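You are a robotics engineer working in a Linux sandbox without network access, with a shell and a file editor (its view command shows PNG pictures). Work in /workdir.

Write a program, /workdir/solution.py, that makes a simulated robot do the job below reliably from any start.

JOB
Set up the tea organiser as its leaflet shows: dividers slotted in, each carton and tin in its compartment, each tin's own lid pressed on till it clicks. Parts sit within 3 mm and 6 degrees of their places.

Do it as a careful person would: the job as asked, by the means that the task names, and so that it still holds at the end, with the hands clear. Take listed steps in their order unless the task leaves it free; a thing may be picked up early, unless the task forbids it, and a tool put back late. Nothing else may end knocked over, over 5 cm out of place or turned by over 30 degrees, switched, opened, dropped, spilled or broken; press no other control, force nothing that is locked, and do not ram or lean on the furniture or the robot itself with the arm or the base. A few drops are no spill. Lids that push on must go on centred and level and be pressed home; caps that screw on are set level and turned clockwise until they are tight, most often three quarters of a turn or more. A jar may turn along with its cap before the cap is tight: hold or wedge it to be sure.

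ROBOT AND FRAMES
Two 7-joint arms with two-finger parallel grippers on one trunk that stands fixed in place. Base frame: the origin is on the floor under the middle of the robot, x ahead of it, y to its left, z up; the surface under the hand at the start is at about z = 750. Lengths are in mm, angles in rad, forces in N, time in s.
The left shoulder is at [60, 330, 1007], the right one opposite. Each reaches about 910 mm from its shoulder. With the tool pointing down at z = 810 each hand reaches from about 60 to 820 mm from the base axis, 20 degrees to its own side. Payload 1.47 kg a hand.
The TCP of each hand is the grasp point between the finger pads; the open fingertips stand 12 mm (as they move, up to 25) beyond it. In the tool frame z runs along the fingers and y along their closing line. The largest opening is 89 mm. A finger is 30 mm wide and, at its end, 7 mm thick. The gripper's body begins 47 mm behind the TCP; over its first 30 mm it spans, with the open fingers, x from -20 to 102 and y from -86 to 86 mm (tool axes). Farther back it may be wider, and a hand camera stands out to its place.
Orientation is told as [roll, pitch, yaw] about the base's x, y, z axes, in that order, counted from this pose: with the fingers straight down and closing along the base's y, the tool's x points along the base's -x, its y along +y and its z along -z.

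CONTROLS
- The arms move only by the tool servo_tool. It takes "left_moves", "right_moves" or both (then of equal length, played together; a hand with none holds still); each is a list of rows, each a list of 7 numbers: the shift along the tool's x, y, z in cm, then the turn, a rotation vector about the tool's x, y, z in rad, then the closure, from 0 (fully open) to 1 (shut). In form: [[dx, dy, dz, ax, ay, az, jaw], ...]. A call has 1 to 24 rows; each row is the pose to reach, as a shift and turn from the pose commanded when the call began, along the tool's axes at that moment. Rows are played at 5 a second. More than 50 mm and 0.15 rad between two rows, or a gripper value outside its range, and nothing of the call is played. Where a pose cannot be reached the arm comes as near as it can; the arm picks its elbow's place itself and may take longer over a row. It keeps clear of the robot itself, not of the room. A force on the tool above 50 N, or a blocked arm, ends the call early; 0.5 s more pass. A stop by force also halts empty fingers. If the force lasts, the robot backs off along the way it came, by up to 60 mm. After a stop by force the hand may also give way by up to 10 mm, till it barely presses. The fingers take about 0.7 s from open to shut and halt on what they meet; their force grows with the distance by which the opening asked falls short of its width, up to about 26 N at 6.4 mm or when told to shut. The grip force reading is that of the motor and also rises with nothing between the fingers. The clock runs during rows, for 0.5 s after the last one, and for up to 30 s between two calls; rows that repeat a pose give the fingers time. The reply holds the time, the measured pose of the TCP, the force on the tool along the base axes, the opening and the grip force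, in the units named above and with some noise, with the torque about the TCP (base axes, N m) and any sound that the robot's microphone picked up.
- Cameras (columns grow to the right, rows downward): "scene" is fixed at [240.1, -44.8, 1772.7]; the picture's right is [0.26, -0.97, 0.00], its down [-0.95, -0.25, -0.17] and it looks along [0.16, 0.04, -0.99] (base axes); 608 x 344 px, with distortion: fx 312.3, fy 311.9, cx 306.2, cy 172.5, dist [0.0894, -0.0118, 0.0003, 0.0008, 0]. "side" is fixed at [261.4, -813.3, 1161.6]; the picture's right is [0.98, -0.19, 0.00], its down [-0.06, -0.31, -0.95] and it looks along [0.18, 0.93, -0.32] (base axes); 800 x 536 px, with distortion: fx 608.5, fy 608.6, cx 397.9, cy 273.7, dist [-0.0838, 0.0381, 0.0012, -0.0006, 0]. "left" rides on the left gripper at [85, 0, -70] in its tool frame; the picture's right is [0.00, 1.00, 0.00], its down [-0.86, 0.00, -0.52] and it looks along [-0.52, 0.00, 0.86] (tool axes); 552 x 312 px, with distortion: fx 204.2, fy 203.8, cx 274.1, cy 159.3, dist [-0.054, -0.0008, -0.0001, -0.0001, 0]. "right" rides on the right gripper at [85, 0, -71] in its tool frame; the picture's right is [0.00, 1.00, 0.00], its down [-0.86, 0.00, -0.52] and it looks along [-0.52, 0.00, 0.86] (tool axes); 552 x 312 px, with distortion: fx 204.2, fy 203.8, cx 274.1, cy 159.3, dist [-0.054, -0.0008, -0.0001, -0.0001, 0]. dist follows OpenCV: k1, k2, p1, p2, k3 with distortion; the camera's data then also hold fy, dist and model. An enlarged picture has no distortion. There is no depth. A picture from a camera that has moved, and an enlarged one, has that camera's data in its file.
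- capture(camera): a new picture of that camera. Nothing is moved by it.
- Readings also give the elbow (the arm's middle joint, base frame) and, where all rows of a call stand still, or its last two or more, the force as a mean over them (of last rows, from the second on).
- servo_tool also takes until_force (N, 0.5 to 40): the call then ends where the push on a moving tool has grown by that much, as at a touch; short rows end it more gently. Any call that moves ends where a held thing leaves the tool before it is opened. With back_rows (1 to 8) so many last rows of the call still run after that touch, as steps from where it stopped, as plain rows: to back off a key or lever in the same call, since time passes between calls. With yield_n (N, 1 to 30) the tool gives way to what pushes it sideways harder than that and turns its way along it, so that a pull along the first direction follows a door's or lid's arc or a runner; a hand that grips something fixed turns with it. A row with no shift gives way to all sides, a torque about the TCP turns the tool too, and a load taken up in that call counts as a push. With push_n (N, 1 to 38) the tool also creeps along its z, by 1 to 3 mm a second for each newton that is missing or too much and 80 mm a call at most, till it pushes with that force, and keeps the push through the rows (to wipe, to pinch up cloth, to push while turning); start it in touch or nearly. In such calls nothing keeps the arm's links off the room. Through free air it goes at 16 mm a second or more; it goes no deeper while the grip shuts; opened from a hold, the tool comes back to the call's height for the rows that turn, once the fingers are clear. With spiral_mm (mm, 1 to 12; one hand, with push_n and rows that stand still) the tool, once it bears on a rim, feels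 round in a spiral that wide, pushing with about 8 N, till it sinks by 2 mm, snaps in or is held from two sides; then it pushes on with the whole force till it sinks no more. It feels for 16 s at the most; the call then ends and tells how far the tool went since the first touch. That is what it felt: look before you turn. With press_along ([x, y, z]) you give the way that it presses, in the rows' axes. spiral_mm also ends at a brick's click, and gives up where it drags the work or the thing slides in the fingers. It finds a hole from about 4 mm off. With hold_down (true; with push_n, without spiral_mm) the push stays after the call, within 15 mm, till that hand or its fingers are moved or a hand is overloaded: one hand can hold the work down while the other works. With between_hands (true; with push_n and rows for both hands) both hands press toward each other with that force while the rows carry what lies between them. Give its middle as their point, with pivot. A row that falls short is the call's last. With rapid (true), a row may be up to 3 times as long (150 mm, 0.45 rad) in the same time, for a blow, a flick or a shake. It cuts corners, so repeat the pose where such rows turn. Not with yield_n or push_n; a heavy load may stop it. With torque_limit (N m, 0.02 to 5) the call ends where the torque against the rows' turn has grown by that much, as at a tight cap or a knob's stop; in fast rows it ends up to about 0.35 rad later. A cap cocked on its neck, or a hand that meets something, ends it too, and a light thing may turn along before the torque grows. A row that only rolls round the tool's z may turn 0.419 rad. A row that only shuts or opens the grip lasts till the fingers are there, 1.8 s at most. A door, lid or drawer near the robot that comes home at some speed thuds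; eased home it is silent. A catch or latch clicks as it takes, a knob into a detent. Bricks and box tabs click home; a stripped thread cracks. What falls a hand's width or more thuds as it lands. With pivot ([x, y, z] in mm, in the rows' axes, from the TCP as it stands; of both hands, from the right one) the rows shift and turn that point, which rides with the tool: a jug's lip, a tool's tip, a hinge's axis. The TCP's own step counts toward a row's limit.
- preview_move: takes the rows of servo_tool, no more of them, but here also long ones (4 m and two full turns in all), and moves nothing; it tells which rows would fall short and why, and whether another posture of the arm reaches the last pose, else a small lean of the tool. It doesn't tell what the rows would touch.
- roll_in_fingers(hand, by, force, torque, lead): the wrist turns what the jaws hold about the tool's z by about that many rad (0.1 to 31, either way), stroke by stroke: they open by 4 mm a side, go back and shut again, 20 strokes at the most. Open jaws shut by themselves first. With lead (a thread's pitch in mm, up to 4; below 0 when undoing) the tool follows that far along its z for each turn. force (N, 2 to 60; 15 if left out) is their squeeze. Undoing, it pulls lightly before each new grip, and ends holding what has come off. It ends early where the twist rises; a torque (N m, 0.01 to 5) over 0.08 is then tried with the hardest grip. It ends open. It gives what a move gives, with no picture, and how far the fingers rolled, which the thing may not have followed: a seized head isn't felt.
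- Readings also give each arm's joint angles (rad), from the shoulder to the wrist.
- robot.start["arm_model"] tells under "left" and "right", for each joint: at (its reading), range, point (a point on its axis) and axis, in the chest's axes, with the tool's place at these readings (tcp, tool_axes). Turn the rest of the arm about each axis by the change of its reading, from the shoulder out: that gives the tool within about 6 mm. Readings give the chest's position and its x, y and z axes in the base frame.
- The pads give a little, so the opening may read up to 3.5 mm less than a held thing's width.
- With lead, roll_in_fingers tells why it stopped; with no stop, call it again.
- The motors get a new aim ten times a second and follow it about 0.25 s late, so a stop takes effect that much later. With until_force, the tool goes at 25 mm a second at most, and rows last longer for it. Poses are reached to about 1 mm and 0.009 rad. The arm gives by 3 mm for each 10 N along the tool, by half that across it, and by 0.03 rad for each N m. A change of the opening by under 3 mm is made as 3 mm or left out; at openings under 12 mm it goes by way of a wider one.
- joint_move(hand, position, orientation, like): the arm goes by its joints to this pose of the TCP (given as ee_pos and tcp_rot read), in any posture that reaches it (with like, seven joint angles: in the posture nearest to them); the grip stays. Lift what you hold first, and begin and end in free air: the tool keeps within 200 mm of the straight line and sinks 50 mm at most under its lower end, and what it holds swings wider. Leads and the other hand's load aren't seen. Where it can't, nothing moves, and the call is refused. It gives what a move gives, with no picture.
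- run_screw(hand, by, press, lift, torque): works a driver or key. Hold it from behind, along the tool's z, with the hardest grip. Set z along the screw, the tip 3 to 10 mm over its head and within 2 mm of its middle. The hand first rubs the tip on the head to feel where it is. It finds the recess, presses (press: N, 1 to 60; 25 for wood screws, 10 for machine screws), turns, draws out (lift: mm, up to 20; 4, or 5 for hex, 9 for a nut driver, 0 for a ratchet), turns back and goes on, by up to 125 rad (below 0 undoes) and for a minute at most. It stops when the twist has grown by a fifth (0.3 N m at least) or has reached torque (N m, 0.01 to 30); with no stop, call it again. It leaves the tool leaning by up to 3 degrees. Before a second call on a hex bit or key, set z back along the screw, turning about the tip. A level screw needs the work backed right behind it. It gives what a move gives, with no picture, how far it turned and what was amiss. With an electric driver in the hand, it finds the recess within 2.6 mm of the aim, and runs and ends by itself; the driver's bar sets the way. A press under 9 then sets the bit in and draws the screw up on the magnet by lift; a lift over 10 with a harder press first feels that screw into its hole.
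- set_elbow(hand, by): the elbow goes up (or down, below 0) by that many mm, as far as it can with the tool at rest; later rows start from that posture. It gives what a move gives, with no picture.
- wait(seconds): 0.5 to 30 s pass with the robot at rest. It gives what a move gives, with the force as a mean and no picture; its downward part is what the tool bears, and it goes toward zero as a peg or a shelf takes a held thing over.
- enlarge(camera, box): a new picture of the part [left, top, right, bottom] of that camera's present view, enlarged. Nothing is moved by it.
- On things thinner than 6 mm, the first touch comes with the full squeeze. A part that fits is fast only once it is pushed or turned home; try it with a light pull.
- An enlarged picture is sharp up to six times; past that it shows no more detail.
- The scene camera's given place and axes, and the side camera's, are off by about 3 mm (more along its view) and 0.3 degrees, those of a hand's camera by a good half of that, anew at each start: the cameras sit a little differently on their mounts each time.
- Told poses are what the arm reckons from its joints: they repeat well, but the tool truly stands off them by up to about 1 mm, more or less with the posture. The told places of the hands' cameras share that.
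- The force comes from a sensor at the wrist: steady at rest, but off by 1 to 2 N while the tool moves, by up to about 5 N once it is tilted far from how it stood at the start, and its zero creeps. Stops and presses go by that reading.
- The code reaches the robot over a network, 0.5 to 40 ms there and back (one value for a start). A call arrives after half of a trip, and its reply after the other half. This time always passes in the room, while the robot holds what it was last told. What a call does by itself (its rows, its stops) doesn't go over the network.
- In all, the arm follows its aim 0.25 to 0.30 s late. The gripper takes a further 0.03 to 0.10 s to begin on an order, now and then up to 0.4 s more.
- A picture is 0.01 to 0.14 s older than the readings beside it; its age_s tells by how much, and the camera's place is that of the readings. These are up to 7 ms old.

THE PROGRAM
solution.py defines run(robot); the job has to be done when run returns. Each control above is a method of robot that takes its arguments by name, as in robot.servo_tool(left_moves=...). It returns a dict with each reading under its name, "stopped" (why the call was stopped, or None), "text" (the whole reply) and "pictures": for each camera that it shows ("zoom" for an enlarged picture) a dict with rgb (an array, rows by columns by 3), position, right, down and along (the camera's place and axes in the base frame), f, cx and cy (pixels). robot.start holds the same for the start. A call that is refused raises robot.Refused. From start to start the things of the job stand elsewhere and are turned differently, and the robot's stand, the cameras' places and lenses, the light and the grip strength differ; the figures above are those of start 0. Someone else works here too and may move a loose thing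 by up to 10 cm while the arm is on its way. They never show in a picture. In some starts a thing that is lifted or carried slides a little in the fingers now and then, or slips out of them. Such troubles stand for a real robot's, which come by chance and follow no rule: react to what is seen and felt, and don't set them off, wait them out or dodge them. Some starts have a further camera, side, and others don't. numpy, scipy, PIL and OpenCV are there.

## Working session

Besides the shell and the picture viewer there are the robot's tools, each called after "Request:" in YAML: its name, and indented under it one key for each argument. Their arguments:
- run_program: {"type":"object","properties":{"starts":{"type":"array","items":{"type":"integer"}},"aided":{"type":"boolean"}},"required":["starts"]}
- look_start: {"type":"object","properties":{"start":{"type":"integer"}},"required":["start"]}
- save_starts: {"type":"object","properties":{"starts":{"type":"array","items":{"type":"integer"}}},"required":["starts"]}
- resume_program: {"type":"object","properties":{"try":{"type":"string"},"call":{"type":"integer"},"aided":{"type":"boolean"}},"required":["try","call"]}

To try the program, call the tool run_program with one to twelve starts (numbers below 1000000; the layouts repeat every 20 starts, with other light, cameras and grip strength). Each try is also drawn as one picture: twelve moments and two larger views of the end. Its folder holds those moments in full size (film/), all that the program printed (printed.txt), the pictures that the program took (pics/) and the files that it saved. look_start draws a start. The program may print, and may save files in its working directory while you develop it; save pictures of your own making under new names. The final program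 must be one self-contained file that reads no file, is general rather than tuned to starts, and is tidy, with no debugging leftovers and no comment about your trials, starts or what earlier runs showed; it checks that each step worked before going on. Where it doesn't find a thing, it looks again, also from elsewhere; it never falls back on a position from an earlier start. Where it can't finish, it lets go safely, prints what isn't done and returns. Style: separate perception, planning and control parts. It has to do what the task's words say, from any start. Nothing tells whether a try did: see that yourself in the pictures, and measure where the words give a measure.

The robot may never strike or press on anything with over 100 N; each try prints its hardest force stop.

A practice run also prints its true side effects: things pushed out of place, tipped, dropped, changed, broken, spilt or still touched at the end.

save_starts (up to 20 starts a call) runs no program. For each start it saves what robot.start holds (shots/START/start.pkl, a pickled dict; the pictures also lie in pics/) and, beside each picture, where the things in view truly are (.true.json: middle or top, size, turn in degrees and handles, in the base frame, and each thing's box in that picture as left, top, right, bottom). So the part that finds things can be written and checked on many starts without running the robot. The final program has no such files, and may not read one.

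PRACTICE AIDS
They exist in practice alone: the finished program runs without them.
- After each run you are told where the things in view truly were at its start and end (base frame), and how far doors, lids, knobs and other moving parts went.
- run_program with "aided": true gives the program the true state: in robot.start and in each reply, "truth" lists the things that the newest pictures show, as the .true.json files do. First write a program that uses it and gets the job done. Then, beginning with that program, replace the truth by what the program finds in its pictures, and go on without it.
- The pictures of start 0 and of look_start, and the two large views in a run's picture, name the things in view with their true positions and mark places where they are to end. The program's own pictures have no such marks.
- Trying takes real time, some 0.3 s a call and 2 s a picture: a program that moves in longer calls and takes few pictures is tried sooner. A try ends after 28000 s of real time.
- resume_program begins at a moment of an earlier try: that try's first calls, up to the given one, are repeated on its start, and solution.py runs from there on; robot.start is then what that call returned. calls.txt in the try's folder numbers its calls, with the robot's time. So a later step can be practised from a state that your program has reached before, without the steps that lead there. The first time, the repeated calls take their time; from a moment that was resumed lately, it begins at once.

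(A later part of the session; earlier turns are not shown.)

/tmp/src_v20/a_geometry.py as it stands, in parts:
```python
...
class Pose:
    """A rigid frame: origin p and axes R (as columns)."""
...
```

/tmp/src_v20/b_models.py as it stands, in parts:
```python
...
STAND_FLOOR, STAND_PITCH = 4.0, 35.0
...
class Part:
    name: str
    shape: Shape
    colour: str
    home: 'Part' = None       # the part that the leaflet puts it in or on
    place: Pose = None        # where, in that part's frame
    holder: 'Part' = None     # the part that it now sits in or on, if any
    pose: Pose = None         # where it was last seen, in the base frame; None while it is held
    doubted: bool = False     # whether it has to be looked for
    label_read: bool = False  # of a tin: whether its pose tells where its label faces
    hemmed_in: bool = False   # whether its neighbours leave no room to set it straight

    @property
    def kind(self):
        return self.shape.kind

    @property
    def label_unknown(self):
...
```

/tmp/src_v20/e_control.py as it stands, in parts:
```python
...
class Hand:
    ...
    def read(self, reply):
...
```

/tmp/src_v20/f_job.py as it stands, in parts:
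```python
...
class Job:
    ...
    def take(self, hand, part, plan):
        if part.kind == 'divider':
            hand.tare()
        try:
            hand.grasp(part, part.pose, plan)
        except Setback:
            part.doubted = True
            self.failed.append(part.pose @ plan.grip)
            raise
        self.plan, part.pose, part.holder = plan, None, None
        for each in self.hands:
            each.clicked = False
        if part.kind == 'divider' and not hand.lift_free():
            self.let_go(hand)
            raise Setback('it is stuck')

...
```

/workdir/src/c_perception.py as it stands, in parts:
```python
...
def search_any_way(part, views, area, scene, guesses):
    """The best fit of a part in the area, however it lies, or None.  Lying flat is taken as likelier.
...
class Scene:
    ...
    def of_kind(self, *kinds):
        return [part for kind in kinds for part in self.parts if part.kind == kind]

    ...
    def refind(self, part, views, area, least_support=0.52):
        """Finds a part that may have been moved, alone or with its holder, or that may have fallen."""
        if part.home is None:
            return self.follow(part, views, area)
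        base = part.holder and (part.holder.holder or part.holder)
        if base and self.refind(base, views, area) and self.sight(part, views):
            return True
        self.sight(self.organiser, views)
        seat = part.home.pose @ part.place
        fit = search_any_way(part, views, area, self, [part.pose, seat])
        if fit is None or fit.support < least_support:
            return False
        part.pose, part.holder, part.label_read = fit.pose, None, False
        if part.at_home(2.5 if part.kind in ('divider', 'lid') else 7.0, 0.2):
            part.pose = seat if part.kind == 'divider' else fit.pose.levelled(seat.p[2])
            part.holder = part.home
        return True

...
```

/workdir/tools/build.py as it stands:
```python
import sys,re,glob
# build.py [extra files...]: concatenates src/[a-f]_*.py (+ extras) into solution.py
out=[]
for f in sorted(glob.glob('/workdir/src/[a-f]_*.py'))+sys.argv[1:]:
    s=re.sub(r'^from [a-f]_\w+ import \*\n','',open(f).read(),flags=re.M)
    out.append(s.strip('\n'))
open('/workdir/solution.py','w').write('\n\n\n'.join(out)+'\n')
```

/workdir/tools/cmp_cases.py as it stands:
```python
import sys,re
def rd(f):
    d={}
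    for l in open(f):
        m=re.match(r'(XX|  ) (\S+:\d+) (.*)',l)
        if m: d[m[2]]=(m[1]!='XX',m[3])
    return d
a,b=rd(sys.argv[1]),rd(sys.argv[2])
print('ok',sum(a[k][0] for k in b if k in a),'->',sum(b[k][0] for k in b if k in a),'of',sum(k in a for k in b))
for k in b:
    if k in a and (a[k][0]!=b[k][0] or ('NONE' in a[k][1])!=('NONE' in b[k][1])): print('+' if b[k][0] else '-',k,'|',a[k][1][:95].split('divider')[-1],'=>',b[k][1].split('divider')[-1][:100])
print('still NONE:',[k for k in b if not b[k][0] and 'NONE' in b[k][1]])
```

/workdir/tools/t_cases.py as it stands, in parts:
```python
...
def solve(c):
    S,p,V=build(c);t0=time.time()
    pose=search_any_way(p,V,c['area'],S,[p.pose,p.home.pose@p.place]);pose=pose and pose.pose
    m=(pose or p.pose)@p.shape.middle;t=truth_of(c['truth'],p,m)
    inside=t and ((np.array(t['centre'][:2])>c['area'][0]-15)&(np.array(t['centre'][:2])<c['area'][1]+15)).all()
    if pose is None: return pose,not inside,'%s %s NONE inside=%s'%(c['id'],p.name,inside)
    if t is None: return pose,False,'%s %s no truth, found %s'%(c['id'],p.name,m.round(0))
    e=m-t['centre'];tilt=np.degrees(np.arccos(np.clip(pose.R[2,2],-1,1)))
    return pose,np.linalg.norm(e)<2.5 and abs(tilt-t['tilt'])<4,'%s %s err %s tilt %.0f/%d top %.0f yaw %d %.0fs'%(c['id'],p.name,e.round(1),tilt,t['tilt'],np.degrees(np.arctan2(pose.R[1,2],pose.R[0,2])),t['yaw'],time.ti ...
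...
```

```bash
cd /workdir && cp -r src /tmp/src_v21 && python3 - <<'E'
import re
def sub(f,a,b):
    s=open(f).read();assert s.count(a)==1,(f,a,s.count(a));open(f,'w').write(s.replace(a,b))
sub('src/b_models.py',"""    doubted: bool = False     # whether it has to be looked for
""","""    origin: Pose = None       # where it was last picked up
    doubted: bool = False     # whether it has to be looked for
""")
sub('src/c_perception.py',"""        fit = search_any_way(part, views, area, self, [part.pose, seat])
""","""        slot = [part.origin] if part.kind == 'divider' and part.origin else []      # it may have slid back
        fit = search_any_way(part, views, area, self, [part.pose, seat, *slot])
""")
sub('src/f_job.py',"""        self.plan, part.pose, part.holder = plan, None, None
""","""        self.plan, part.origin, part.pose, part.holder = plan, part.pose, None, None
""")
sub('tools/t_cases.py',"""    pose=search_any_way(p,V,c['area'],S,[p.pose,p.home.pose@p.place]);""","""    free=[s for s in (S.stand.pose@Pose((0,k*STAND_PITCH,STAND_FLOOR)) for k in(-1,0,1)) if all(q is p or not q.pose or np.linalg.norm(q.pose.p-s.p)>15 for q in S.of_kind('divider'))]
    slot=[min(free,key=lambda s:np.linalg.norm(s.p-p.pose.p))] if p.kind=='divider' and free else []
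    pose=search_any_way(p,V,c['area'],S,[p.pose,p.home.pose@p.place,*slot]);""")
E
grep -n "Part(" src/*.py tools/x_*.py | head; (OMP_NUM_THREADS=1 timeout 1500 python3 tools/t_cases.py -a divider > /tmp/div_new2.txt 2>&1 &) ; cat src/e_control.py
```

```text
src/b_models.py:212:    long = [Part('long divider', long_shape, 'pine', organiser, cell(0, 0))]
src/b_models.py:213:    short = [Part(f'{name} short divider', short_shape, 'pine', organiser, cell(column, 0, np.pi / 2))
src/b_models.py:216:    cartons = [Part(f'{name} carton', carton_shape(height), colour, organiser, cell(column, 1))
src/b_models.py:218:    tins = [Part(f'{colour} tin', tin_shape(), colour, organiser, cell(column, -1))
src/b_models.py:220:    lids = [Part(f'{tin.colour} lid', lid_shape(), tin.colour, tin, Pose(UP * LID_SEAT)) for tin in tins]
src/c_perception.py:737:        self.organiser = Part('organiser', organiser_shape(), 'walnut')
src/c_perception.py:738:        self.stand = Part('stand', stand_shape(), 'black')
from d_planning import *
# ======================================================================================
# Control
# ======================================================================================

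ROWS_PER_SECOND, MAX_ROWS = 5, 24
ROW_UNITS = np.array([0.1, 0.1, 0.1, 1, 1, 1])            # rows tell shifts in cm
EMPTY_PACE, LOADED_PACE = (210.0, 0.7), (75.0, 0.45)      # mm/s and rad/s
SWING_ROOM = 85.0                                         # for a hand that tilts as it goes by the joints


class Setback(Exception):
    """A move did not work as planned."""


class Hand:
    """One arm with its gripper and camera."""

    def __init__(self, robot, name):
        self.robot, self.name = robot, name
        self.arm = Arm(1 if name == 'left' else -1)
        self.clicked = False                       # whether a click was heard while it moved
        self.read(robot.start)
        self.zero = self.wrench
        self.aim = self.pose                       # the commanded pose, which the rows count from
        self.opening = FULL_OPENING
        self.part, self.load = None, None          # the part that it took, and its pose in the tool frame
        self.least_width = 0.0                     # any less between the fingers, and the part is gone
        self.parked = False
        self.correction = np.zeros(6)
        self.table_tone = None
        self.start_view = View(robot.start['pictures'][name])
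        self.mount = self.pose.inverse() @ self.start_view.told

    # ---- Sensing ------------------------------------------------------------------------

    def read(self, reply):
        def value(key):
            return np.array(reply[f'{self.name}_{key}'], float)

        axes = Rotation.from_euler('xyz', value('tcp_rot')).as_matrix() @ POINTING_DOWN
        self.pose, self.width = Pose(value('ee_pos'), axes), float(value('grip_width'))
        self.wrench, self.joints = np.r_[value('contact_force'), value('moment')], value('joint angles')
        self.clicked |= 'snap' in reply.get('text', '')

    def feel(self):
        """The force and the torque on the tool at rest, as a mean, counted from the last tare."""
        readings = []
        for _ in range(3):
            self.read(self.robot.wait(seconds=0.5))
            readings.append(self.wrench)
        self.check_load()
        return np.mean(readings, axis=0) - self.zero

    def tare(self):
        self.zero = self.zero + self.feel()

    @property
    def holding(self):
        return self.part is not None and self.width > self.least_width

    def check_load(self):
        if self.part and not self.holding:
            raise Setback('it slipped out of the fingers')

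    def near(self, pose, tolerance=2.0):
        return np.abs(pose.twist_to(self.pose) * [1, 1, 1, 100, 100, 100]).max() < tolerance

    def bulk(self):
        """Points all through the hand and over what it holds, in the tool frame."""
        points = hand_points(self.width)
        return np.vstack([points, self.load @ self.part.shape.points]) if self.part else points

    def look(self, points=None, at_load=False):
        """A picture from the hand's camera; with points, enlarged around them."""
        if points is None:
            picture = self.robot.capture(camera=self.name)['pictures'][self.name]
        else:
            box = frame_around(self.start_view, self.start_view.project(points, self.pose @ self.mount))
            picture = self.robot.enlarge(camera=self.name, box=box)['pictures']['zoom']
        boxes = hand_boxes(self.width, camera=False, fingers=not (at_load and self.part.kind == 'divider'))
        blockers = [Solid.box(*box).placed(self.pose, 1.0) for box in boxes]
        if self.part and not at_load:
            blockers += [solid.placed(self.pose @ self.load, 0.7) for solid in self.part.shape.solids]
        return View(picture, self.pose @ self.mount, self.correction, blockers, self.table_tone)

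    # ---- Moving through free air --------------------------------------------------------

    def follow(self, poses, speed=None, **options):
        """Goes straight from pose to pose, as far as it reaches.  Returns whether a force stopped it."""
        pace = LOADED_PACE if self.part else EMPTY_PACE
        waypoints, last = [], self.aim
        for pose in poses:
            twist = last.twist_to(pose)
            seconds = max(np.linalg.norm(twist[:3]) / (speed or pace[0]), np.linalg.norm(twist[3:]) / pace[1])
            count = int(seconds * ROWS_PER_SECOND) + 1
            waypoints += [last.nudged(twist * k / count) for k in range(1, count + 1)]
            last = pose
        closure = float(np.clip(1 - self.opening / FULL_OPENING, 0, 1))
        self.parked = False
        while waypoints:
            batch, waypoints = waypoints[:MAX_ROWS], waypoints[MAX_ROWS:]
            rows = [[*map(float, self.aim.twist_to(pose) * ROW_UNITS), closure] for pose in batch]
            try:
                reply = self.robot.servo_tool(**{f'{self.name}_moves': rows}, **options)
            except self.robot.Refused as refusal:
                raise Setback(f'the {self.name} arm refused a move') from refusal
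            self.read(reply)
            short = reply['stopped'] or 'out of reach' in reply['text']
            self.aim = self.pose if short else batch[-1]
            if 'left the tool' in (reply['stopped'] or ''):
                self.least_width = np.inf
            self.check_load()
            if short:
                return bool(reply['stopped'])
        return False

    def move(self, *poses):
        if self.follow([*poses, poses[-1]]):
            raise Setback(f'the {self.name} arm met something')

    def rise(self, height):
        if self.aim.p[2] < height - 1:
            self.move(self.aim.at_height(height))

    def swing_to(self, pose, lift=0.0):
        """Goes by the joints to the pose, or to so far over it.  Returns whether there was a way."""
        end, angles = pose.shifted(UP * lift), Rotation.from_matrix(pose.R @ POINTING_DOWN).as_euler('xyz')
        try:
            self.read(self.robot.joint_move(hand=self.name, position=end.p.tolist(),
                                            orientation=angles.tolist(), like=self.arm.posture(pose)))
        except self.robot.Refused:
            return False
        self.aim, self.parked = end if self.near(end) else self.pose, False
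        self.check_load()
        return True

    def safe_height(self, pose):
        """The height from which the hand may go by the joints, when it is turned like the pose."""
        return HIGH + max(0.0, -(self.bulk() @ pose.R[2]).min() - 26)

    def travel(self, goal):
        """Goes over everything on the table to the pose, or to a safe height above it.
        Where the upper arm has to roll far, the hand tilts and sinks on the way, so it goes higher."""
        goal = goal.at_height(max(goal.p[2], self.safe_height(goal)))
        room = SWING_ROOM * (abs(self.arm.posture(goal)[2] - self.joints[2]) > 0.8)
        self.rise(self.safe_height(self.aim) + room)
        lift = self.safe_height(goal) + room - goal.p[2]
        if lift > 1 and self.swing_to(goal, lift):
            self.move(goal)
        elif not self.swing_to(goal):
            self.move(*self.arm.route(self.aim, goal, self.safe_height))

    def carry(self, goal, scene):
        """Takes the load to above the pose, no higher than what stands under its way calls for."""
        route = plan_carry(scene, self.part, self.bulk(), self.arm, self.aim, goal)
        self.move(route[0], *route)
        if not self.near(route[-1]):
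            self.travel(route[-1])
            self.move(route[-1])
        if not self.near(route[-1], 10.0):
            raise Setback(f'the {self.name} hand does not get there')

    def park(self):
        if not self.parked:
            self.travel(self.arm.pose_at(self.arm.rest, self.arm.spin(self.aim)))
        self.parked = True

    def steer(self, misfit, tolerance, lever=60.0):
        """Corrects the pose till misfit(), a twist, leaves all within lever of the TCP within tolerance.
        The arm ignores small steps, so each correction backs off first in what is to change."""
        tries = np.zeros(2)
        while True:
            error = misfit()
            turned = (abs(error[3:]) - (0.012, 0.012, 0)).max()
            off = np.array([abs(error[:3] * (1, 1, 0.3)).max(), lever * turned])
            needed = off >= tolerance * (1 + tries / 12)
            if not needed.any():
                return
            if tries.max() >= 10:
                raise Setback(f'the {self.name} hand does not come to its aim')
            gains = needed * np.where(off > 1.0, 1.0, np.maximum(1 / (tries + 1.5), 0.35))
            tries += needed
            goal = self.aim.nudged(error * np.repeat(gains, 3))
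            self.move(goal.nudged(np.array([0, 0, -5.0 * needed[0], 0, 0, 0.04 * needed[1]])), goal)

    # ---- Moving into touch --------------------------------------------------------------

    def lower(self, height, speed=None, force=4.0):
        """Goes straight down to the height, or till it touches.  Returns whether it touched."""
        return self.follow([self.aim.at_height(height)], speed, until_force=force)

    def sink(self, height):
        """Goes slowly down to about the height, past light touches that give way.
        Where the load binds, the tool turns about the load's middle the way that the torque drives it."""
        self.tare()
        pivot = Pose(self.load @ self.part.shape.middle)
        for _ in range(8):
            before = self.pose.p[2]
            self.lower(height - 2.0, 7)
            if self.pose.p[2] < height + 2.0:
                return
            torque = self.feel()[3:] @ self.pose.R[:, 1]
            if abs(torque) > 0.07:
                self.move(self.aim @ pivot @ Pose(R=turn([0, 0.02 * np.sign(torque), 0])) @ pivot.inverse())
            elif self.pose.p[2] > before - 0.7:
                return

    def lift_free(self):
        """Lifts the load a little, and sets it back if more comes up with it.  Returns whether it is free."""
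        start = self.aim
        self.move(start.shifted(8 * UP))
        free = self.feel()[2] > -1.5
        if not free:
            self.move(start)
        return free

    def push(self, force):
        """Presses down with the force and lets up again.  Under load the arm springs away from its
        shoulder, which would drag the work along, so it aims toward the shoulder by as much."""
        outward = turn(UP * self.arm.bearing(self.aim.p))[:, 0]
        self.follow([self.aim.shifted(-(15 + force) * (UP + 0.3 * outward))], 12, until_force=force)

    def drag(self, height, shift):
        """Bears lightly on what the shut fingers meet at about the height, and draws it along."""
        self.set_opening(0)
        if not self.lower(height + 8):
            self.lower(height - 6, 8, 3.0)
        if abs(self.pose.p[2] - height) < 5:
            bearing = self.aim.shifted(-4 * UP)
            self.follow([bearing, *[bearing.shifted(shift)] * 2], 30)

    # ---- Gripping -----------------------------------------------------------------------

    def set_opening(self, opening):
        self.opening = float(np.clip(opening, 0, FULL_OPENING))
        self.follow([self.aim] * 2)

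    def grasp(self, part, pose, plan):
        """Comes along the tool's axis at the part, which is at the pose, and closes on it."""
        goal, start = pose @ plan.grip, self.aim
        self.steer(lambda: self.pose.twist_to(goal) * (1, 1, 0, 1, 1, 1), 0.6)
        left = self.pose.twist_to(goal)[2]
        touched = self.follow([self.aim.backed(-left)], until_force=4.0)
        if self.pose.twist_to(goal)[2] > 3.0:
            self.move(start)
            raise Setback('the fingers did not get to it')
        if touched:
            self.move(self.aim.backed(0.8))
        load = self.pose.inverse() @ pose
        self.set_opening(0)
        if not -3.5 < self.width - plan.width < 2.5 or self.width < 1.0:
            self.set_opening(plan.opening)
            self.move(start)
            raise Setback('the fingers did not close on it')
        self.part, self.load, self.least_width = part, load, self.width / 2

    def release(self, width, gap=RELEASE_GAP):
        """Opens the fingers by the gap beyond the width.  Returns where the part then should be."""
        pose = self.pose @ self.load
        self.part, self.load = None, None
        self.set_opening(max(width + 2 * gap, 14))
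        return pose
```

```bash
cd /workdir && cat src/d_planning.py
```

```text
from c_perception import *
# ======================================================================================
# Planning
# ======================================================================================

TRANSIT = TABLE + 133.0       # a height above everything on the table
HIGH = TRANSIT + 66.0         # the height of an empty hand's TCP when it travels by the joints
GRIP_DEPTH = {'divider': 18.0, 'carton': 24.0, 'tin': 16.5, 'closed tin': 16.5, 'lid': 8.6}
APPROACH_GAP, RELEASE_GAP = 5.0, 2.3      # between each finger and the part
MAX_TILT = 0.88               # of the tool, where it works near the table
TOOL_LENGTH = 247.0           # from the TCP back to where the tool hangs from the wrist
MEETING = np.array([450.0, 0.0, 1030.0])  # where one hand passes a part to the other


class Arm:
    """What an arm can reach with its elbow up and its tool pointing about down."""
    SPIN_LIMIT = 2.75
    HAND = hand_points(62.0)

    def __init__(self, side):
        self.side, self.shoulder = side, np.array([60.0, 330.0 * side, 1007.0])
        self.columns = self.shoulder[:2] * [(1, 1), (1, -1)]      # on which the two arms stand
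        self.rest = np.array([340.0, 470.0 * side, 1060.0])

    def bearing(self, point):
        return np.arctan2(*(point - self.shoulder)[1::-1])

    def spin(self, pose):
        """The angle of the last joint."""
        return wrap(self.side * (pose.yaw - self.bearing(pose.p)) - np.pi)

    def pose_at(self, point, spin):
        point = np.array(point, float)
        spin = np.clip(spin, -self.SPIN_LIMIT, self.SPIN_LIMIT)
        return tool_pose(*point, self.bearing(point) + self.side * (spin + np.pi))

    def nearest_pose(self, point, yaw):
        return self.pose_at(point, self.spin(tool_pose(*point, yaw)))

    def lookout(self, point, spin):
        """A pose from which the camera looks down at the point on a slant, as far as the arm reaches."""
        offset = (self.pose_at(point, spin) @ (50, 0, 0) - self.shoulder)[:2]
        offset = unit(offset) * np.clip(np.linalg.norm(offset), 260, 640)
        return self.pose_at((*(self.shoulder[:2] + offset), HIGH + 20), spin)

    def wrist(self, pose):
        """The wrist's place, counted from the shoulder."""
        return pose @ (0, 0, -TOOL_LENGTH) - 76.0 * turn(UP * self.bearing(pose.p))[:, 0] - self.shoulder

    def stretch(self, pose):
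        return np.linalg.norm(self.wrist(pose))

    def reaches(self, pose, height):
        """Whether the tool can come down to the pose from the height."""
        return (abs(self.spin(pose)) < self.SPIN_LIMIT
                and all(140 < self.stretch(end) < 628 for end in (pose, pose.at_height(height)))
                and np.linalg.norm((pose @ (0, 0, -TOOL_LENGTH))[:2] - self.columns[1]) > 160
                and np.linalg.norm((pose @ self.HAND)[:, None, :2] - self.columns, axis=2).min() > 105)

    def posture(self, pose):
        """Joint angles for about that pose.  The elbow stands a little outward: with the upper arm
        upright the shoulder is singular, and passing there would wind its first joint to the end."""
        upper, fore, outward = 298.0, 351.0, 0.4
        stretch = np.clip(self.stretch(pose), fore - upper + 1, upper + fore - 1)
        forward = (np.arccos(unit(self.wrist(pose))[2]) - 0.17
                   - np.arccos((upper ** 2 + stretch ** 2 - fore ** 2) / (2 * upper * stretch)))
        heading, swing = -self.side * self.bearing(pose.p), np.arctan2(outward, forward)
        shoulder = heading - swing, np.hypot(outward, forward), swing
        if shoulder[0] < -2.6:
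            shoulder = heading, forward, 0.0
        return [float(angle) for angle in (*shoulder, 1.9, -0.3, 1.2, self.spin(pose))]

    def route(self, start, goal, least_height, bow=0.0):
        """Poses from over the start to over the goal, each at least at its least_height(pose).
        The way bends to the left by the bow, a share of its length.  The wrist turns the way that it can."""
        ends = [np.r_[pose.p, self.spin(pose), tool_pose(*pose.p, pose.yaw).twist_to(pose)]
                for pose in (start, goal)]
        change = ends[1] - ends[0]
        count = int(max(np.linalg.norm(change[:2]) / 13, np.linalg.norm(change[3:]) / 0.075)) + 2
        states = np.linspace(*ends, count)
        states[:, :3] += np.outer(bow * np.sin(np.linspace(0, np.pi, count)), np.cross(UP, change[:3]))
        poses = [self.pose_at(state[:3], state[3]).nudged(state[4:]) for state in states]
        poses[0], poses[-1] = start, goal
        heights = np.array([least_height(pose) for pose in poses])
        heights[[0, -1]] = np.maximum(heights[[0, -1]], (start.p[2], goal.p[2]))
        apart = abs(np.arange(count)[:, None] - np.arange(count))
        heights = (heights - 24.0 * np.maximum(apart - 1, 0)).max(axis=1)
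        return [pose.at_height(height) for pose, height in zip(poses, heights)]


def carrying_height(scene, bulk, floor):
    """A function that tells how high the tool must be in a pose for its bulk to pass over everything."""
    tall = scene.clutter[scene.clutter[:, 2] > TABLE + 35] * (1, 1, 0) + UP * (TRANSIT - 20)
    parts, clutter = Relief(scene.obstacles(), 15.0), Relief(tall, 25.0)

    def least_height(pose):
        points = pose @ bulk
        under = np.maximum(parts.at(points), clutter.at(points)).clip(min=floor)
        return pose.p[2] + (under + 20 - points[:, 2]).max()

    return least_height


def plan_carry(scene, part, bulk, arm, start, goal):
    """The route on which a load that slips would fall least far, and farthest from the table's edge.
    A tin, which can roll off the table, keeps low till it has to pass over something."""
    least_height = carrying_height(scene, bulk, TABLE if part.shape.barrel else TABLE + RIM)
    options = []
    for bow in (0.0, 0.12, -0.12, 0.24, -0.24, 0.36, -0.36):
        route = arm.route(start, goal, least_height, bow)
        if bow == 0 or all(arm.reaches(pose, pose.p[2]) for pose in route):
            falls = np.array([(pose @ bulk)[:, 2].min() - TABLE for pose in route])
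            inland = np.maximum(-scene.table.distance(np.array([pose.p for pose in route])), 0)
            options.append(((1 + 2 * bow ** 2) * (falls / (100 + inland)).sum(), route))
    return min(options, key=lambda option: option[0])[1]


def clearance(tool, opening, obstacles):
    """The least distance between the hand and the obstacles as it comes along its axis to the pose."""
    low, high = hand_boxes(opening).transpose(1, 0, 2)
    low[:, 2] = -np.inf
    local = tool.inverse() @ obstacles
    near = local[((local > low.min(axis=0) - 15) & (local < high.max(axis=0) + 15)).all(axis=1)][:, None]
    gaps = np.maximum(low - near, near - high)
    distances = np.linalg.norm(np.maximum(gaps, 0), axis=2) + np.minimum(gaps.max(axis=2), 0)
    return distances.min(initial=15.0)


def ground_clearance(tool, opening):
    corners = np.array([list(product(*box.T)) for box in hand_boxes(opening)])
    return (tool @ corners)[..., 2].min() - TABLE


@dataclass
class Plan:
    arm: Arm
    grip: Pose                # the tool in the part's frame
    width: float              # of the part between the fingers
    gap: float                # between each finger and the part, as the hand comes at it
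    seat: Pose = None         # where the part is to go, in its home's frame

    @property
    def opening(self):
        return self.width + 2 * self.gap


def gap_for(room):
    """The gap that lets the fingers pass midway between the part and what stands next to it."""
    return np.clip((RELEASE_GAP + room) / 2, RELEASE_GAP, APPROACH_GAP)


def failures_near(tool, failed):
    """How many of the tool poses that have failed are like this one."""
    return sum(abs(tool.twist_to(pose) * [1, 1, 1, 40, 40, 40]).max() < 12 for pose in failed)


# ---- Moving an upright part to its place -------------------------------------------------

def grip_on(part, yaw, lean):
    """The tool's pose in the part's frame.  A divider is held with one end under the camera.
    Leaning fingers take a lid near their lower corners, which alone reach down its low wall."""
    length, width, height = part.shape.size
    along = {'divider': length / 2 - 87.5, 'lid': 8.0 * np.sign(lean)}.get(part.kind, 0.0)
    depth = GRIP_DEPTH[part.kind] - 15.7 * abs(np.sin(lean)) * (part.kind == 'lid')
    tips = tool_pose(0, 0, height - depth, yaw).nudged([along, 0, 0, 0, lean, 0])
    return tips.backed(fingertip(width))


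def plan_move(scene, part, arms, failed):
    """The arm and grip that take the part to its place with the most room; None if there is none."""
    width = part.shape.size[1]
    count = round(2 * np.pi / (part.shape.symmetry or np.pi / 24))
    yaws = np.arange(count) * 2 * np.pi / count
    turns = [0] if part.label_read else range(count)
    around_pick, around_place = scene.obstacles(part), scene.obstacles(part, part.home)
    best_merit, best, best_room = -np.inf, None, 0.0
    for lean in (0.0, 0.12, -0.12, 0.22, -0.22, 0.32, -0.32):
        grips = [grip_on(part, yaw, lean) for yaw in yaws]
        height = TRANSIT + grips[0].p[2]
        picks = [part.pose @ grip for grip in grips]
        drops = [part.home.pose @ part.place @ grip for grip in grips]
        pick_room = [clearance(pose, width + 2 * RELEASE_GAP, around_pick) for pose in picks]
        drop_room = [clearance(pose, width + 2 * RELEASE_GAP, around_place) for pose in drops]
        for arm in arms:
            drop_spins = {j: arm.spin(pose) for j, pose in enumerate(drops) if arm.reaches(pose, height)}
            for i in (i for i, pose in enumerate(picks) if pick_room[i] > 0 and arm.reaches(pose, height)):
                effort = 8 * abs(lean) + 0.003 * arm.stretch(picks[i]) + 3 * failures_near(picks[i], failed)
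                for k in (k for k in turns if (i + k) % count in drop_spins):
                    j = (i + k) % count
                    room = min(pick_room[i], drop_room[j])
                    merit = (min(room, 4.0) + 0.2 * min(pick_room[i], 12.0) + 0.3 * min(drop_room[j], 6.0)
                             - effort - 0.1 * abs(drop_spins[j] - arm.spin(picks[i])))
                    if merit > best_merit:
                        seat = part.place @ Pose.level(0, 0, 0, yaws[k])
                        best_merit, best_room = merit, room
                        best = Plan(arm, grips[i], width, gap_for(pick_room[i]), seat)
        if best_room > 0.5:
            break
    return best


# ---- Standing up a part that has fallen --------------------------------------------------

def any_grips(shape, direction, spread):
    """All grips that come within the spread (rad) of the direction, in the part's frame.
    Each is told as its firmness, the tool's pose and the width between the fingers."""
    skin = shape.skin(2.0)[0] - shape.middle
    closings = np.eye(3) if shape.symmetry else [UP, *circle(1, 0, 24)[:12]]
    for closing, angle in product(closings, np.arange(24) * np.pi / 12):
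        approach = turn(closing * angle) @ (UP if closing[2] < 0.5 else np.eye(3)[1])
        across, width = np.cross(closing, approach), 2 * (skin @ closing).max()
        if width > 80 or approach @ direction < np.cos(spread):
            continue
        face = skin[skin @ closing > width / 2 - 0.15] @ np.column_stack([across, approach])
        for offset, depth, side in product((0, -20, 20, -40, 40), (31, 22, 15, 8.5, 5.5, 2.7), (1, -1)):
            under = face[abs(face[:, 0] - offset) < 11]
            if len(under) > 3 and depth > min(np.ptp(under[:, 1]), 5):
                tip = under[:, 1].min() + depth
                lever = np.linalg.norm(under[under[:, 1] < tip].mean(axis=0))
                tips = Pose(shape.middle + offset * across + tip * approach,
                            np.column_stack([side * across, side * closing, approach]))
                yield np.log(min(depth, 15)) * 2 - lever / 20, tips.backed(fingertip(width)), width


def stands_up(grip, width):
    """Whether a hand with that grip can stand the part upright on the table."""
    return -grip.R[2, 2] > np.cos(MAX_TILT) and ground_clearance(grip.shifted(UP * TABLE), width) > 0.5


def rescue_grips(part, failed):
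    """The grips that a part allows as it lies, each with its merit and width.  The best come first:
    those that can stand it up."""
    options, own = [], part.pose @ part.shape.points
    for firmness, grip, width in any_grips(part.shape, -part.pose.R[2], MAX_TILT):
        tool = part.pose @ grip
        lays_down = part.kind == 'carton' and grip.R[2, 2] < 0.75
        gain = (9 - 2 * grip.tilt) * stands_up(grip, width) + 6 * lays_down - 3 * (width > 60)
        options.append((firmness + gain - 3 * tool.tilt - 3 * failures_near(tool, failed), grip, width))
    for merit, grip, width in sorted(options, key=lambda option: -option[0]):
        tool = part.pose @ grip
        if ground_clearance(tool, width) > 0.5 and clearance(tool, width + 2 * RELEASE_GAP + 6, own) > 0.5:
            yield merit, grip, width


def easiest_arm(arms, *poses):
    """The arm that comes down to the poses with most ease; None if neither can."""
    able = [arm for arm in arms if all(arm.reaches(pose, HIGH) for pose in poses)]
    return min(able, key=lambda arm: abs(arm.stretch(poses[0]) - 420) + 40 * abs(arm.spin(poses[0])),
               default=None)


def plan_rescue(scene, part, arms, failed):
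    """The best grip on a part however it lies that the things around leave room for, or None."""
    obstacles = scene.obstacles(part)
    best_merit, best = -np.inf, None
    for merit, grip, width in rescue_grips(part, failed):
        if merit + 4.0 < best_merit:
            break
        arm = easiest_arm(arms, part.pose @ grip)
        room = clearance(part.pose @ grip, width + 2 * RELEASE_GAP, obstacles)
        if arm and room > -0.5 and merit + min(room, 4.0) > best_merit:
            best_merit, best = merit + min(room, 4.0), Plan(arm, grip, width, gap_for(room))
    return best


def free_shifts(scene, part, directions, limit):
    """Shifts in the directions, the shortest first, by which a part can slide without meeting anything."""
    points, clutter = part.pose @ part.shape.points, Relief(scene.clutter, 5.0)
    solids = scene.solids(part, *scene.riders(part))
    least_gap = min(1.0, *(solid.distance(points).min() for solid in solids)) - 1.5

    def free(moved):
        return (scene.table.distance(moved.mean(axis=0)) < -15 and (clutter.at(moved) <= TABLE).all()
                and all(solid.distance(moved).min() > least_gap for solid in solids))

    for distance in np.arange(5, limit, 5.0):
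        directions = [direction for direction in directions if free(points + distance * direction)]
        yield from (distance * direction for direction in directions)


def way_out(scene, part, arms):
    """The shortest shift that brings a part to where there is room to grip it, or None."""
    obstacles = scene.obstacles(part)
    heights = Relief(obstacles, 0.0)
    tools = [(part.pose @ grip, part.pose @ grip @ hand_points(width + 2), width + 2 * RELEASE_GAP)
             for _, grip, width in islice(rescue_grips(part, []), 16)]
    for shift in free_shifts(scene, part, circle(1, 0, 120), 170):
        for tool, hand, opening in tools:
            if ((heights.at(hand + shift) < hand[:, 2]).all() and easiest_arm(arms, tool.shifted(shift))
                    and clearance(tool.shifted(shift), opening, obstacles) > 1.0):
                return shift
    return None


def way_aside(scene, part, limit):
    """The longest shift of the stand away from a part that lies next to it, or None."""
    points = part.pose @ part.shape.points
    if part.holder or min(solid.distance(points).min() for solid in scene.stand.solids()) > 20:
        return None
    across = scene.stand.pose.R[:, 1]
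    away = across * np.sign(across @ (scene.stand.pose.p - points.mean(axis=0)))
    return max(free_shifts(scene, scene.stand, [away], limit), key=np.linalg.norm, default=None)


def plan_drag(scene, part, shift, arms):
    """The arm and the pose in which its shut fingers can bear on a part and shift it so, or None."""
    riders, points = scene.riders(part), part.pose @ part.shape.skin(2.0)[0]
    pile = np.vstack([points, *(rider.pose @ rider.shape.points for rider in riders)])
    middle, obstacles = part.pose @ part.shape.middle, scene.obstacles(part, *riders)
    for offset in sorted(grid(*[np.arange(-18, 19, 6.0)] * 2).reshape(-1, 2), key=np.linalg.norm):
        options = []
        for yaw in np.arange(24) * np.pi / 12:
            tips = tool_pose(*(middle[:2] + offset), TABLE, yaw)
            under = points[(abs(tips.inverse() @ points)[:, :2] < (16, 7)).all(axis=1)]
            start = tips.at_height(under[:, 2].max(initial=TABLE) + fingertip(0))
            path = [start.shifted(share * shift) for share in (0, 0.5, 1)]
            if len(under) and (arm := easiest_arm(arms, *path)) and clearance(start, 0, pile) > -0.5:
                options.append((min(clearance(pose, 0, obstacles) for pose in path), arm, start))
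        room, *plan = max(options, key=lambda option: option[0], default=[0.0])
        if room > 1.0:
            return plan
    return None


def plan_handover(shape, giver, taker):
    """How the taker (an arm) gets a grip from above on what the giver's plan holds: the taker's plan,
    and the poses in which the part could be offered.  The tools lean toward each other."""
    bulk = giver.grip @ np.vstack([hand_points(giver.width), hand_points(giver.width + 2 * APPROACH_GAP)])
    options = []
    for firmness, grip, width in any_grips(shape, -UP, 0.1):
        if stands_up(grip, width):
            plan = Plan(taker, grip, width, 2 * APPROACH_GAP)
            cameras_together = grip.R[:, 0] @ giver.grip.R[:, 0]
            room = min(clearance(grip, plan.opening, bulk), 8.0)
            options.append((firmness + room + 0.3 * cameras_together, plan))
    plan = max(options, key=lambda option: option[0])[1]
    giving, taking = giver.grip.R[:, 2], plan.grip.R[:, 2]
    in_part = axes_from(taking - giving, taking + giving + 0.01 * giver.grip.R[:, 0])
    opposed = giving @ taking < -0.8
    poses = []
    for roll in np.arange(-5.9, 6) * np.pi / 6 if opposed else (0.0, -0.4, 0.4):
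        axes = turn([0, roll, 0]) @ axes_from(np.array([0, giver.arm.side, 0]), -UP) @ in_part.T
        poses.append(Pose(MEETING - axes @ shape.middle, axes))
    if opposed:
        poses.sort(key=lambda pose: -(pose @ giver.grip).R[2, 0] - (pose @ plan.grip).R[2, 0])
    return plan, poses


def stance(shape, plan):
    """How the plan's grip can put a part on the table: upright if it can, else lying as low as it can."""
    if stands_up(plan.grip, plan.width):
        return Pose(UP * TABLE)
    _, closing, approach = plan.grip.R.T
    sides = circle(1, 0, 4 if shape.symmetry else 24)
    ups = [up for up in (-UP, *sides) if -approach @ up > np.cos(MAX_TILT)]
    up = min(ups or [-approach], key=lambda up: np.ptp(shape.points @ up) + approach @ up)
    axes = axes_from(UP, np.eye(3)[1]) @ axes_from(up, closing).T
    return Pose(UP * (TABLE - (shape.points @ up).min()) - (axes @ shape.middle) * (1, 1, 0), axes)


def plan_set_down(scene, part, plan, start):
    """The tool's pose that puts the held part on a free spot of the table near the start, or None.
    A carton that has to lie is laid so that a slanted grip can get at its top."""
    rest, obstacles = stance(part.shape, plan), scene.obstacles()
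    grips = [rest @ plan.grip]
    if part.kind == 'carton' and abs(rest.R[2, 2]) < 0.5:
        slanted = [rest @ grip_on(part, k * np.pi / 2, np.pi / 4) for k in range(4)]
        grips.append(min(slanted, key=lambda tool: tool.R[2, 2]))
    spots = grid(*(np.arange(low, high, 12.0) for low, high in WORK_AREA.T), [0.0]).reshape(-1, 3)
    spots = spots[abs(np.linalg.norm((spots - plan.arm.shoulder)[:, :2], axis=1) - 440) < 170]
    outline = rest @ part.shape.skin(12.0)[0]
    options = []
    for margin in (30.0, 15.0):
        relief = Relief(obstacles, margin)
        for turned in (Pose.level(0, 0, 0, k * np.pi / 6) for k in range(12)):
            prints = spots[:, None] + turned @ outline
            free = (relief.at(prints) <= TABLE).all(axis=1)
            free[free] = (scene.table.distance(prints[free]) < -margin).all(axis=1)
            effort = 40 * abs(wrap((turned @ grips[0]).yaw - start.yaw)) - 8 * margin
            options += [(effort + np.linalg.norm((spot - start.p)[:2]), turned.shifted(spot))
                        for spot in spots[free]]
    for _, place in sorted(options, key=lambda option: option[0]):
        tools = [place @ grip for grip in grips]
        if all(plan.arm.reaches(tool, HIGH) for tool in tools) and all(
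                clearance(tool, plan.width + 2 * APPROACH_GAP, obstacles) > 10 for tool in tools):
            return tools[0]
    return None
```

```bash
cd /workdir && python3 tools/build.py && awk 'length>110{print FILENAME": "FNR": "length}' solution.py; python3 -m pyflakes solution.py 2>&1 | head; grep -c "print(" solution.py; grep -n -i "start[0-9]\|trial\|debug\|truth" solution.py | head; cat tools/x_restore2.py; sleep 420; cat /tmp/div_new2.txt | tail -3
```

```text
python3.13: No module named pyflakes
1
# practice harness for resume_program: surveys anew; the long divider was let go about its seat
_survey=Job.survey
def _sv(s):
    _survey(s);long,*short=s.scene.of_kind('divider')
    slots=sorted((s.scene.stand.pose@Pose((0,k*STAND_PITCH,STAND_FLOOR)) for k in(-1,0,1)),key=lambda p:p.p[0])
    for d,p in zip(short,slots): d.pose=p
    long.pose,long.holder,long.doubted=(s.scene.organiser.pose@long.place).shifted(UP*LIFT),None,True
    s.scene.steps=s.scene.steps[:1]
LIFT=10;MOVES_PER_PART=2
Job.survey=_sv
spy(globals(),'search_any_way');spy(globals(),'refine') if 0 else None
_run2=run
def run(robot):
    pics={n:robot.capture(camera=n)['pictures'][n] for n in('left','right','scene')}
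    r=robot.wait(seconds=0.5);r['pictures']=pics;r['truth']=robot.capture(camera='scene').get('truth');robot.start=r
    _run2(robot)
```

```bash
cd /workdir && while pgrep -f t_cases.py >/dev/null; do sleep 5; done; tail -1 /tmp/div_new2.txt; python3 tools/cmp_cases.py /tmp/div_new.txt /tmp/div_new2.txt; grep XX /tmp/div_new2.txt
```

```text
125 of 145
ok 123 -> 125 of 145
+ 066_start131:159 |  NONE inside=True =>  err [-0.1 -0.2  0.2] tilt 0/0 top 36 yaw -92 8s SUP 0.87 n 327 MER 0.39 nv 3
+ 066_start131:170 |  NONE inside=True =>  err [-0.3 -0.3 -0.2] tilt 0/0 top -0 yaw -92 18s SUP 0.88 n 722 MER 0.33 nv 7
still NONE: ['033_start42:266', '052_start89:90']
XX 033_start42:231 right short divider err [ 0.2 -0.   2.9] tilt 90/90 top -7 yaw 83 8s SUP 0.96 n 184 MER 0.30 nv 3
XX 033_start42:238 right short divider err [0.3 0.3 2. ] tilt 94/90 top 173 yaw 83 10s SUP 1.00 n 77 MER 0.21 nv 3
XX 033_start42:266 right short divider NONE inside=True
XX 033_start42:284 right short divider err [ 0.3 -0.4  3. ] tilt 90/90 top 173 yaw 83 8s SUP 0.88 n 180 MER 0.25 nv 3
XX 052_start88:91 long divider err [0.3 0.3 0.2] tilt 68/62 top -177 yaw -87 7s SUP 0.82 n 393 MER 1.20 nv 3
XX 052_start88:112 long divider err [1.3 0.3 1.7] tilt 72/62 top -177 yaw -87 9s SUP 0.79 n 428 MER 1.20 nv 3
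XX 052_start88:119 long divider err [ 0.7 -0.2 -1.9] tilt 74/62 top -178 yaw -87 9s SUP 0.82 n 354 MER 1.22 nv 3
XX 052_start88:126 long divider err [1.9 1.  2.8] tilt 90/62 top -178 yaw -87 7s SUP 0.75 n 337 MER 1.23 nv 3
XX 052_start88:133 long divider err [0.4 0.2 0.5] tilt 67/62 top -177 yaw -87 7s SUP 0.82 n 410 MER 1.20 nv 3
XX 052_start88:147 long divider err [1.6 0.5 3.2] tilt 90/62 top -178 yaw -87 7s SUP 0.77 n 338 MER 1.25 nv 3
XX 052_start88:154 long divider err [ 1.7 -0.1  3. ] tilt 74/62 top -178 yaw -87 7s SUP 0.79 n 418 MER 1.19 nv 3
XX 052_start89:90 long divider NONE inside=True
XX 052_start89:235 left short divider err [-1.3 -0.3 -0.7] tilt 90/78 top -172 yaw -82 7s SUP 0.91 n 274 MER 1.24 nv 3
XX 052_start89:249 left short divider err [-1.9 -0.2  1.3] tilt 90/78 top -172 yaw -82 6s SUP 0.84 n 256 MER 1.27 nv 3
XX 052_start89:284 left short divider err [-0.7 -0.9 -0.9] tilt 90/78 top -171 yaw -82 7s SUP 0.86 n 307 MER 1.27 nv 3
XX 052_start89:291 left short divider err [-2.1  0.3 -0.3] tilt 90/78 top -172 yaw -82 6s SUP 0.84 n 231 MER 1.28 nv 3
XX 053_start88:60 long divider err [-0.9 -0.8 -1.1] tilt 70/62 top -177 yaw -87 9s SUP 0.86 n 368 MER 1.13 nv 3
XX 054_start88:60 long divider err [1.4 0.5 4.6] tilt 90/62 top -177 yaw -87 8s SUP 0.70 n 363 MER 1.13 nv 3
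XX 056_start88:60 long divider err [1.3 0.3 4.5] tilt 90/62 top -177 yaw -87 7s SUP 0.69 n 366 MER 1.12 nv 3
XX 057_start89:60 left short divider err [-0.2 -0.3  0.8] tilt 90/78 top -172 yaw -82 8s SUP 0.83 n 278 MER 1.07 nv 3
```

```bash
cd /workdir && python3 tools/build.py tools/x_debug.py tools/x_restore2.py && tail -3 solution.py && sed -n 90,104p runs/101_start149/calls.txt | cut -c1-150
```

```text
    pics={n:robot.capture(camera=n)['pictures'][n] for n in('left','right','scene')}
    r=robot.wait(seconds=0.5);r['pictures']=pics;r['truth']=robot.capture(camera='scene').get('truth');robot.start=r
    _run2(robot)
90 147.9 s enlarge
91 149.2 s servo_tool
92 149.2 s enlarge
93 150.5 s wait
94 151.5 s wait
95 152.5 s wait
96 155.3 s servo_tool
97 156.5 s servo_tool
98 158.0 s servo_tool
99 159.6 s servo_tool
100 160.8 s joint_move
101 160.8 s enlarge
102 163.8 s joint_move
103 163.8 s enlarge
104 166.9 s joint_move
```

Request:
resume_program:
  try: "101_start149"
  call: 99
  aided: true

```text
start 149: the program ran to its end; ended at 297 s after 74 calls; force stops 0; side effects: none; picture: runs/104_start149/film.png
truly, at the start (base frame, mm): tea organiser middle [453.0, -50.0, 771.0], turned -90.0 degrees; long divider middle [326.0, -33.0, 772.0], turned -81.0 degrees; short divider middle [257.0, -44.0, 772.0], turned -81.0 degrees; short divider middle [292.0, -39.0, 772.0], turned -81.0 degrees; red tea tin middle [374.0, -227.0, 783.0], turned -176.0 degrees; green tea tin middle [283.0, -243.0, 783.0], turned 164.0 degrees; blue tea tin middle [466.0, -216.0, 783.0], turned -145.0 degrees; sugar carton middle [464.0, 158.0, 794.0], turned 28.0 degrees; stirrer carton middle [305.0, 120.0, 806.0], turned -156.0 degrees; sweetener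 carton middle [613.0, 136.0, 784.0], turned 135.0 degrees; red tin lid middle [580.0, -86.0, 755.0], turned -60.0 degrees; green tin lid middle [573.0, -302.0, 755.0], turned -84.0 degrees; blue tin lid middle [599.0, -186.0, 755.0], turned 16.0 degrees; large paper cup middle [293.0, 290.0, 796.0], turned -43.0 degrees; medium paper cup middle [453.0, 265.0, 789.0], turned -70.0 degrees; divider stand middle [292.0, -39.0, 757.0], turned -81.0 degrees
truly, at the end (base frame, mm): tea organiser middle [453.0, -50.0, 771.0], turned -90.0 degrees; long divider middle [453.0, -50.0, 774.0], turned -90.0 degrees; short divider middle [257.0, -44.0, 772.0], turned -81.0 degrees; short divider middle [292.0, -39.0, 772.0], turned -81.0 degrees; red tea tin middle [374.0, -227.0, 783.0], turned -176.0 degrees; green tea tin middle [283.0, -243.0, 783.0], turned 164.0 degrees; blue tea tin middle [466.0, -216.0, 783.0], turned -145.0 degrees; sugar carton middle [464.0, 158.0, 794.0], turned 28.0 degrees; stirrer carton middle [305.0, 120.0, 806.0], turned -156.0 degrees; sweetener carton middle [613.0, 136.0, 784.0], turned 135.0 degrees; red tin lid middle [580.0, -86.0, 755.0], turned -60.0 degrees; green tin lid middle [573.0, -302.0, 755.0], turned -84.0 degrees; blue tin lid middle [599.0, -186.0, 755.0], turned 16.0 degrees; small paper cup middle [288.0, 410.0, 780.0], turned -43.0 degrees; medium paper cup middle [413.0, 360.0, 789.0], turned -43.0 degrees; large paper cup middle [293.0, 545.0, 783.0], turned 47.0 degrees
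OFF short divider [ -26.5 -196.    -2. ] 81.0
OFF short divider [ -21.5 -161.    -2. ] 81.0
OFF red tea tin [242.  -46.5  -6. ] 86.0
OFF green tea tin [ 193.  -137.5   -6. ] 106.0
OFF blue tea tin [101.   45.5  -6. ] 55.0
OFF sugar carton [-143.   -21.5   -6. ] 28.0
OFF stirrer carton [-170.  -180.5   -6. ] 24.0
OFF sweetener carton [-251.   127.5   -6. ] 45.0
OFF red tin lid [101.  159.5 -64. ] 9.517802178853193e-17
OFF green tin lid [252.  152.5 -64. ] 1.0268887469007263e-16
OFF blue tin lid [ 71.  178.5 -64. ] 3.5343215230211763e-15
GRADE n 12 worst 301.4 mm 106 deg

calls 68 setbacks 0 real 94
```

```bash
cd /workdir && python3 tools/build.py && cp solution.py /tmp/solution_final_v22.py && rm -rf /tmp/src_v22 && cp -r src /tmp/src_v22 && tail -12 solution.py && grep -c "spy\|truth\|pickle" solution.py; cat tools/grade.py
```

```text
                    self.let_go(hand)
                hand.park()


def run(robot):
    job = Job(robot)
    try:
        job.work()
    except Setback as setback:
        left = [part.name for step in job.scene.steps for part in step if not part.done]
        print(f'Stopped ({setback}). Not done: {", ".join(left) or "the last check"}.')
    job.stand_back()
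0
# grade.py: reads lines "START: x y yaw of organiser; then 12 x (x y z yaw)" in the order of the printed list
import sys,numpy as np
N=['long','short','short','red','green','blue','sugar','stirrer','sweet','rlid','glid','blid']
W=[(0,0,774,0,180),(32.5,0,774,90,180),(32.5,0,774,90,180),(-65,-32.5,789,0,360),(0,-32.5,789,0,360),(65,-32.5,789,0,360),(-65,32.5,800,0,90),(0,32.5,812,0,90),(65,32.5,790,0,90),(-65,-32.5,819,0,1e-9),(0,-32.5,819,0,1e-9),(65,-32.5,819,0,1e-9)]
for l in sys.stdin:
    if ':' not in l: continue
    s,r=l.split(':');g=[np.array(x.split(),float) for x in r.split(';')];o=g[0];a=np.radians(o[2]);R=np.array([[np.cos(a),np.sin(a)],[-np.sin(a),np.cos(a)]]);out=[]
    for n,w,p in zip(N,W,g[1:]):
        q=R@(p[:2]-o[:2])
        if n=='short': q[0]=abs(q[0])
        t=0 if len(p)<4 else abs((p[3]-o[2]-w[3]+w[4]/2)%w[4]-w[4]/2)
        out.append((np.linalg.norm(np.r_[q,p[2]]-w[:3]),t,n))
    d=max(out);t=max(out,key=lambda x:x[1]);print(s,len(out),'worst %.1f mm (%s), %.0f deg (%s)'%(d[0],d[2],t[1],t[2]))
```

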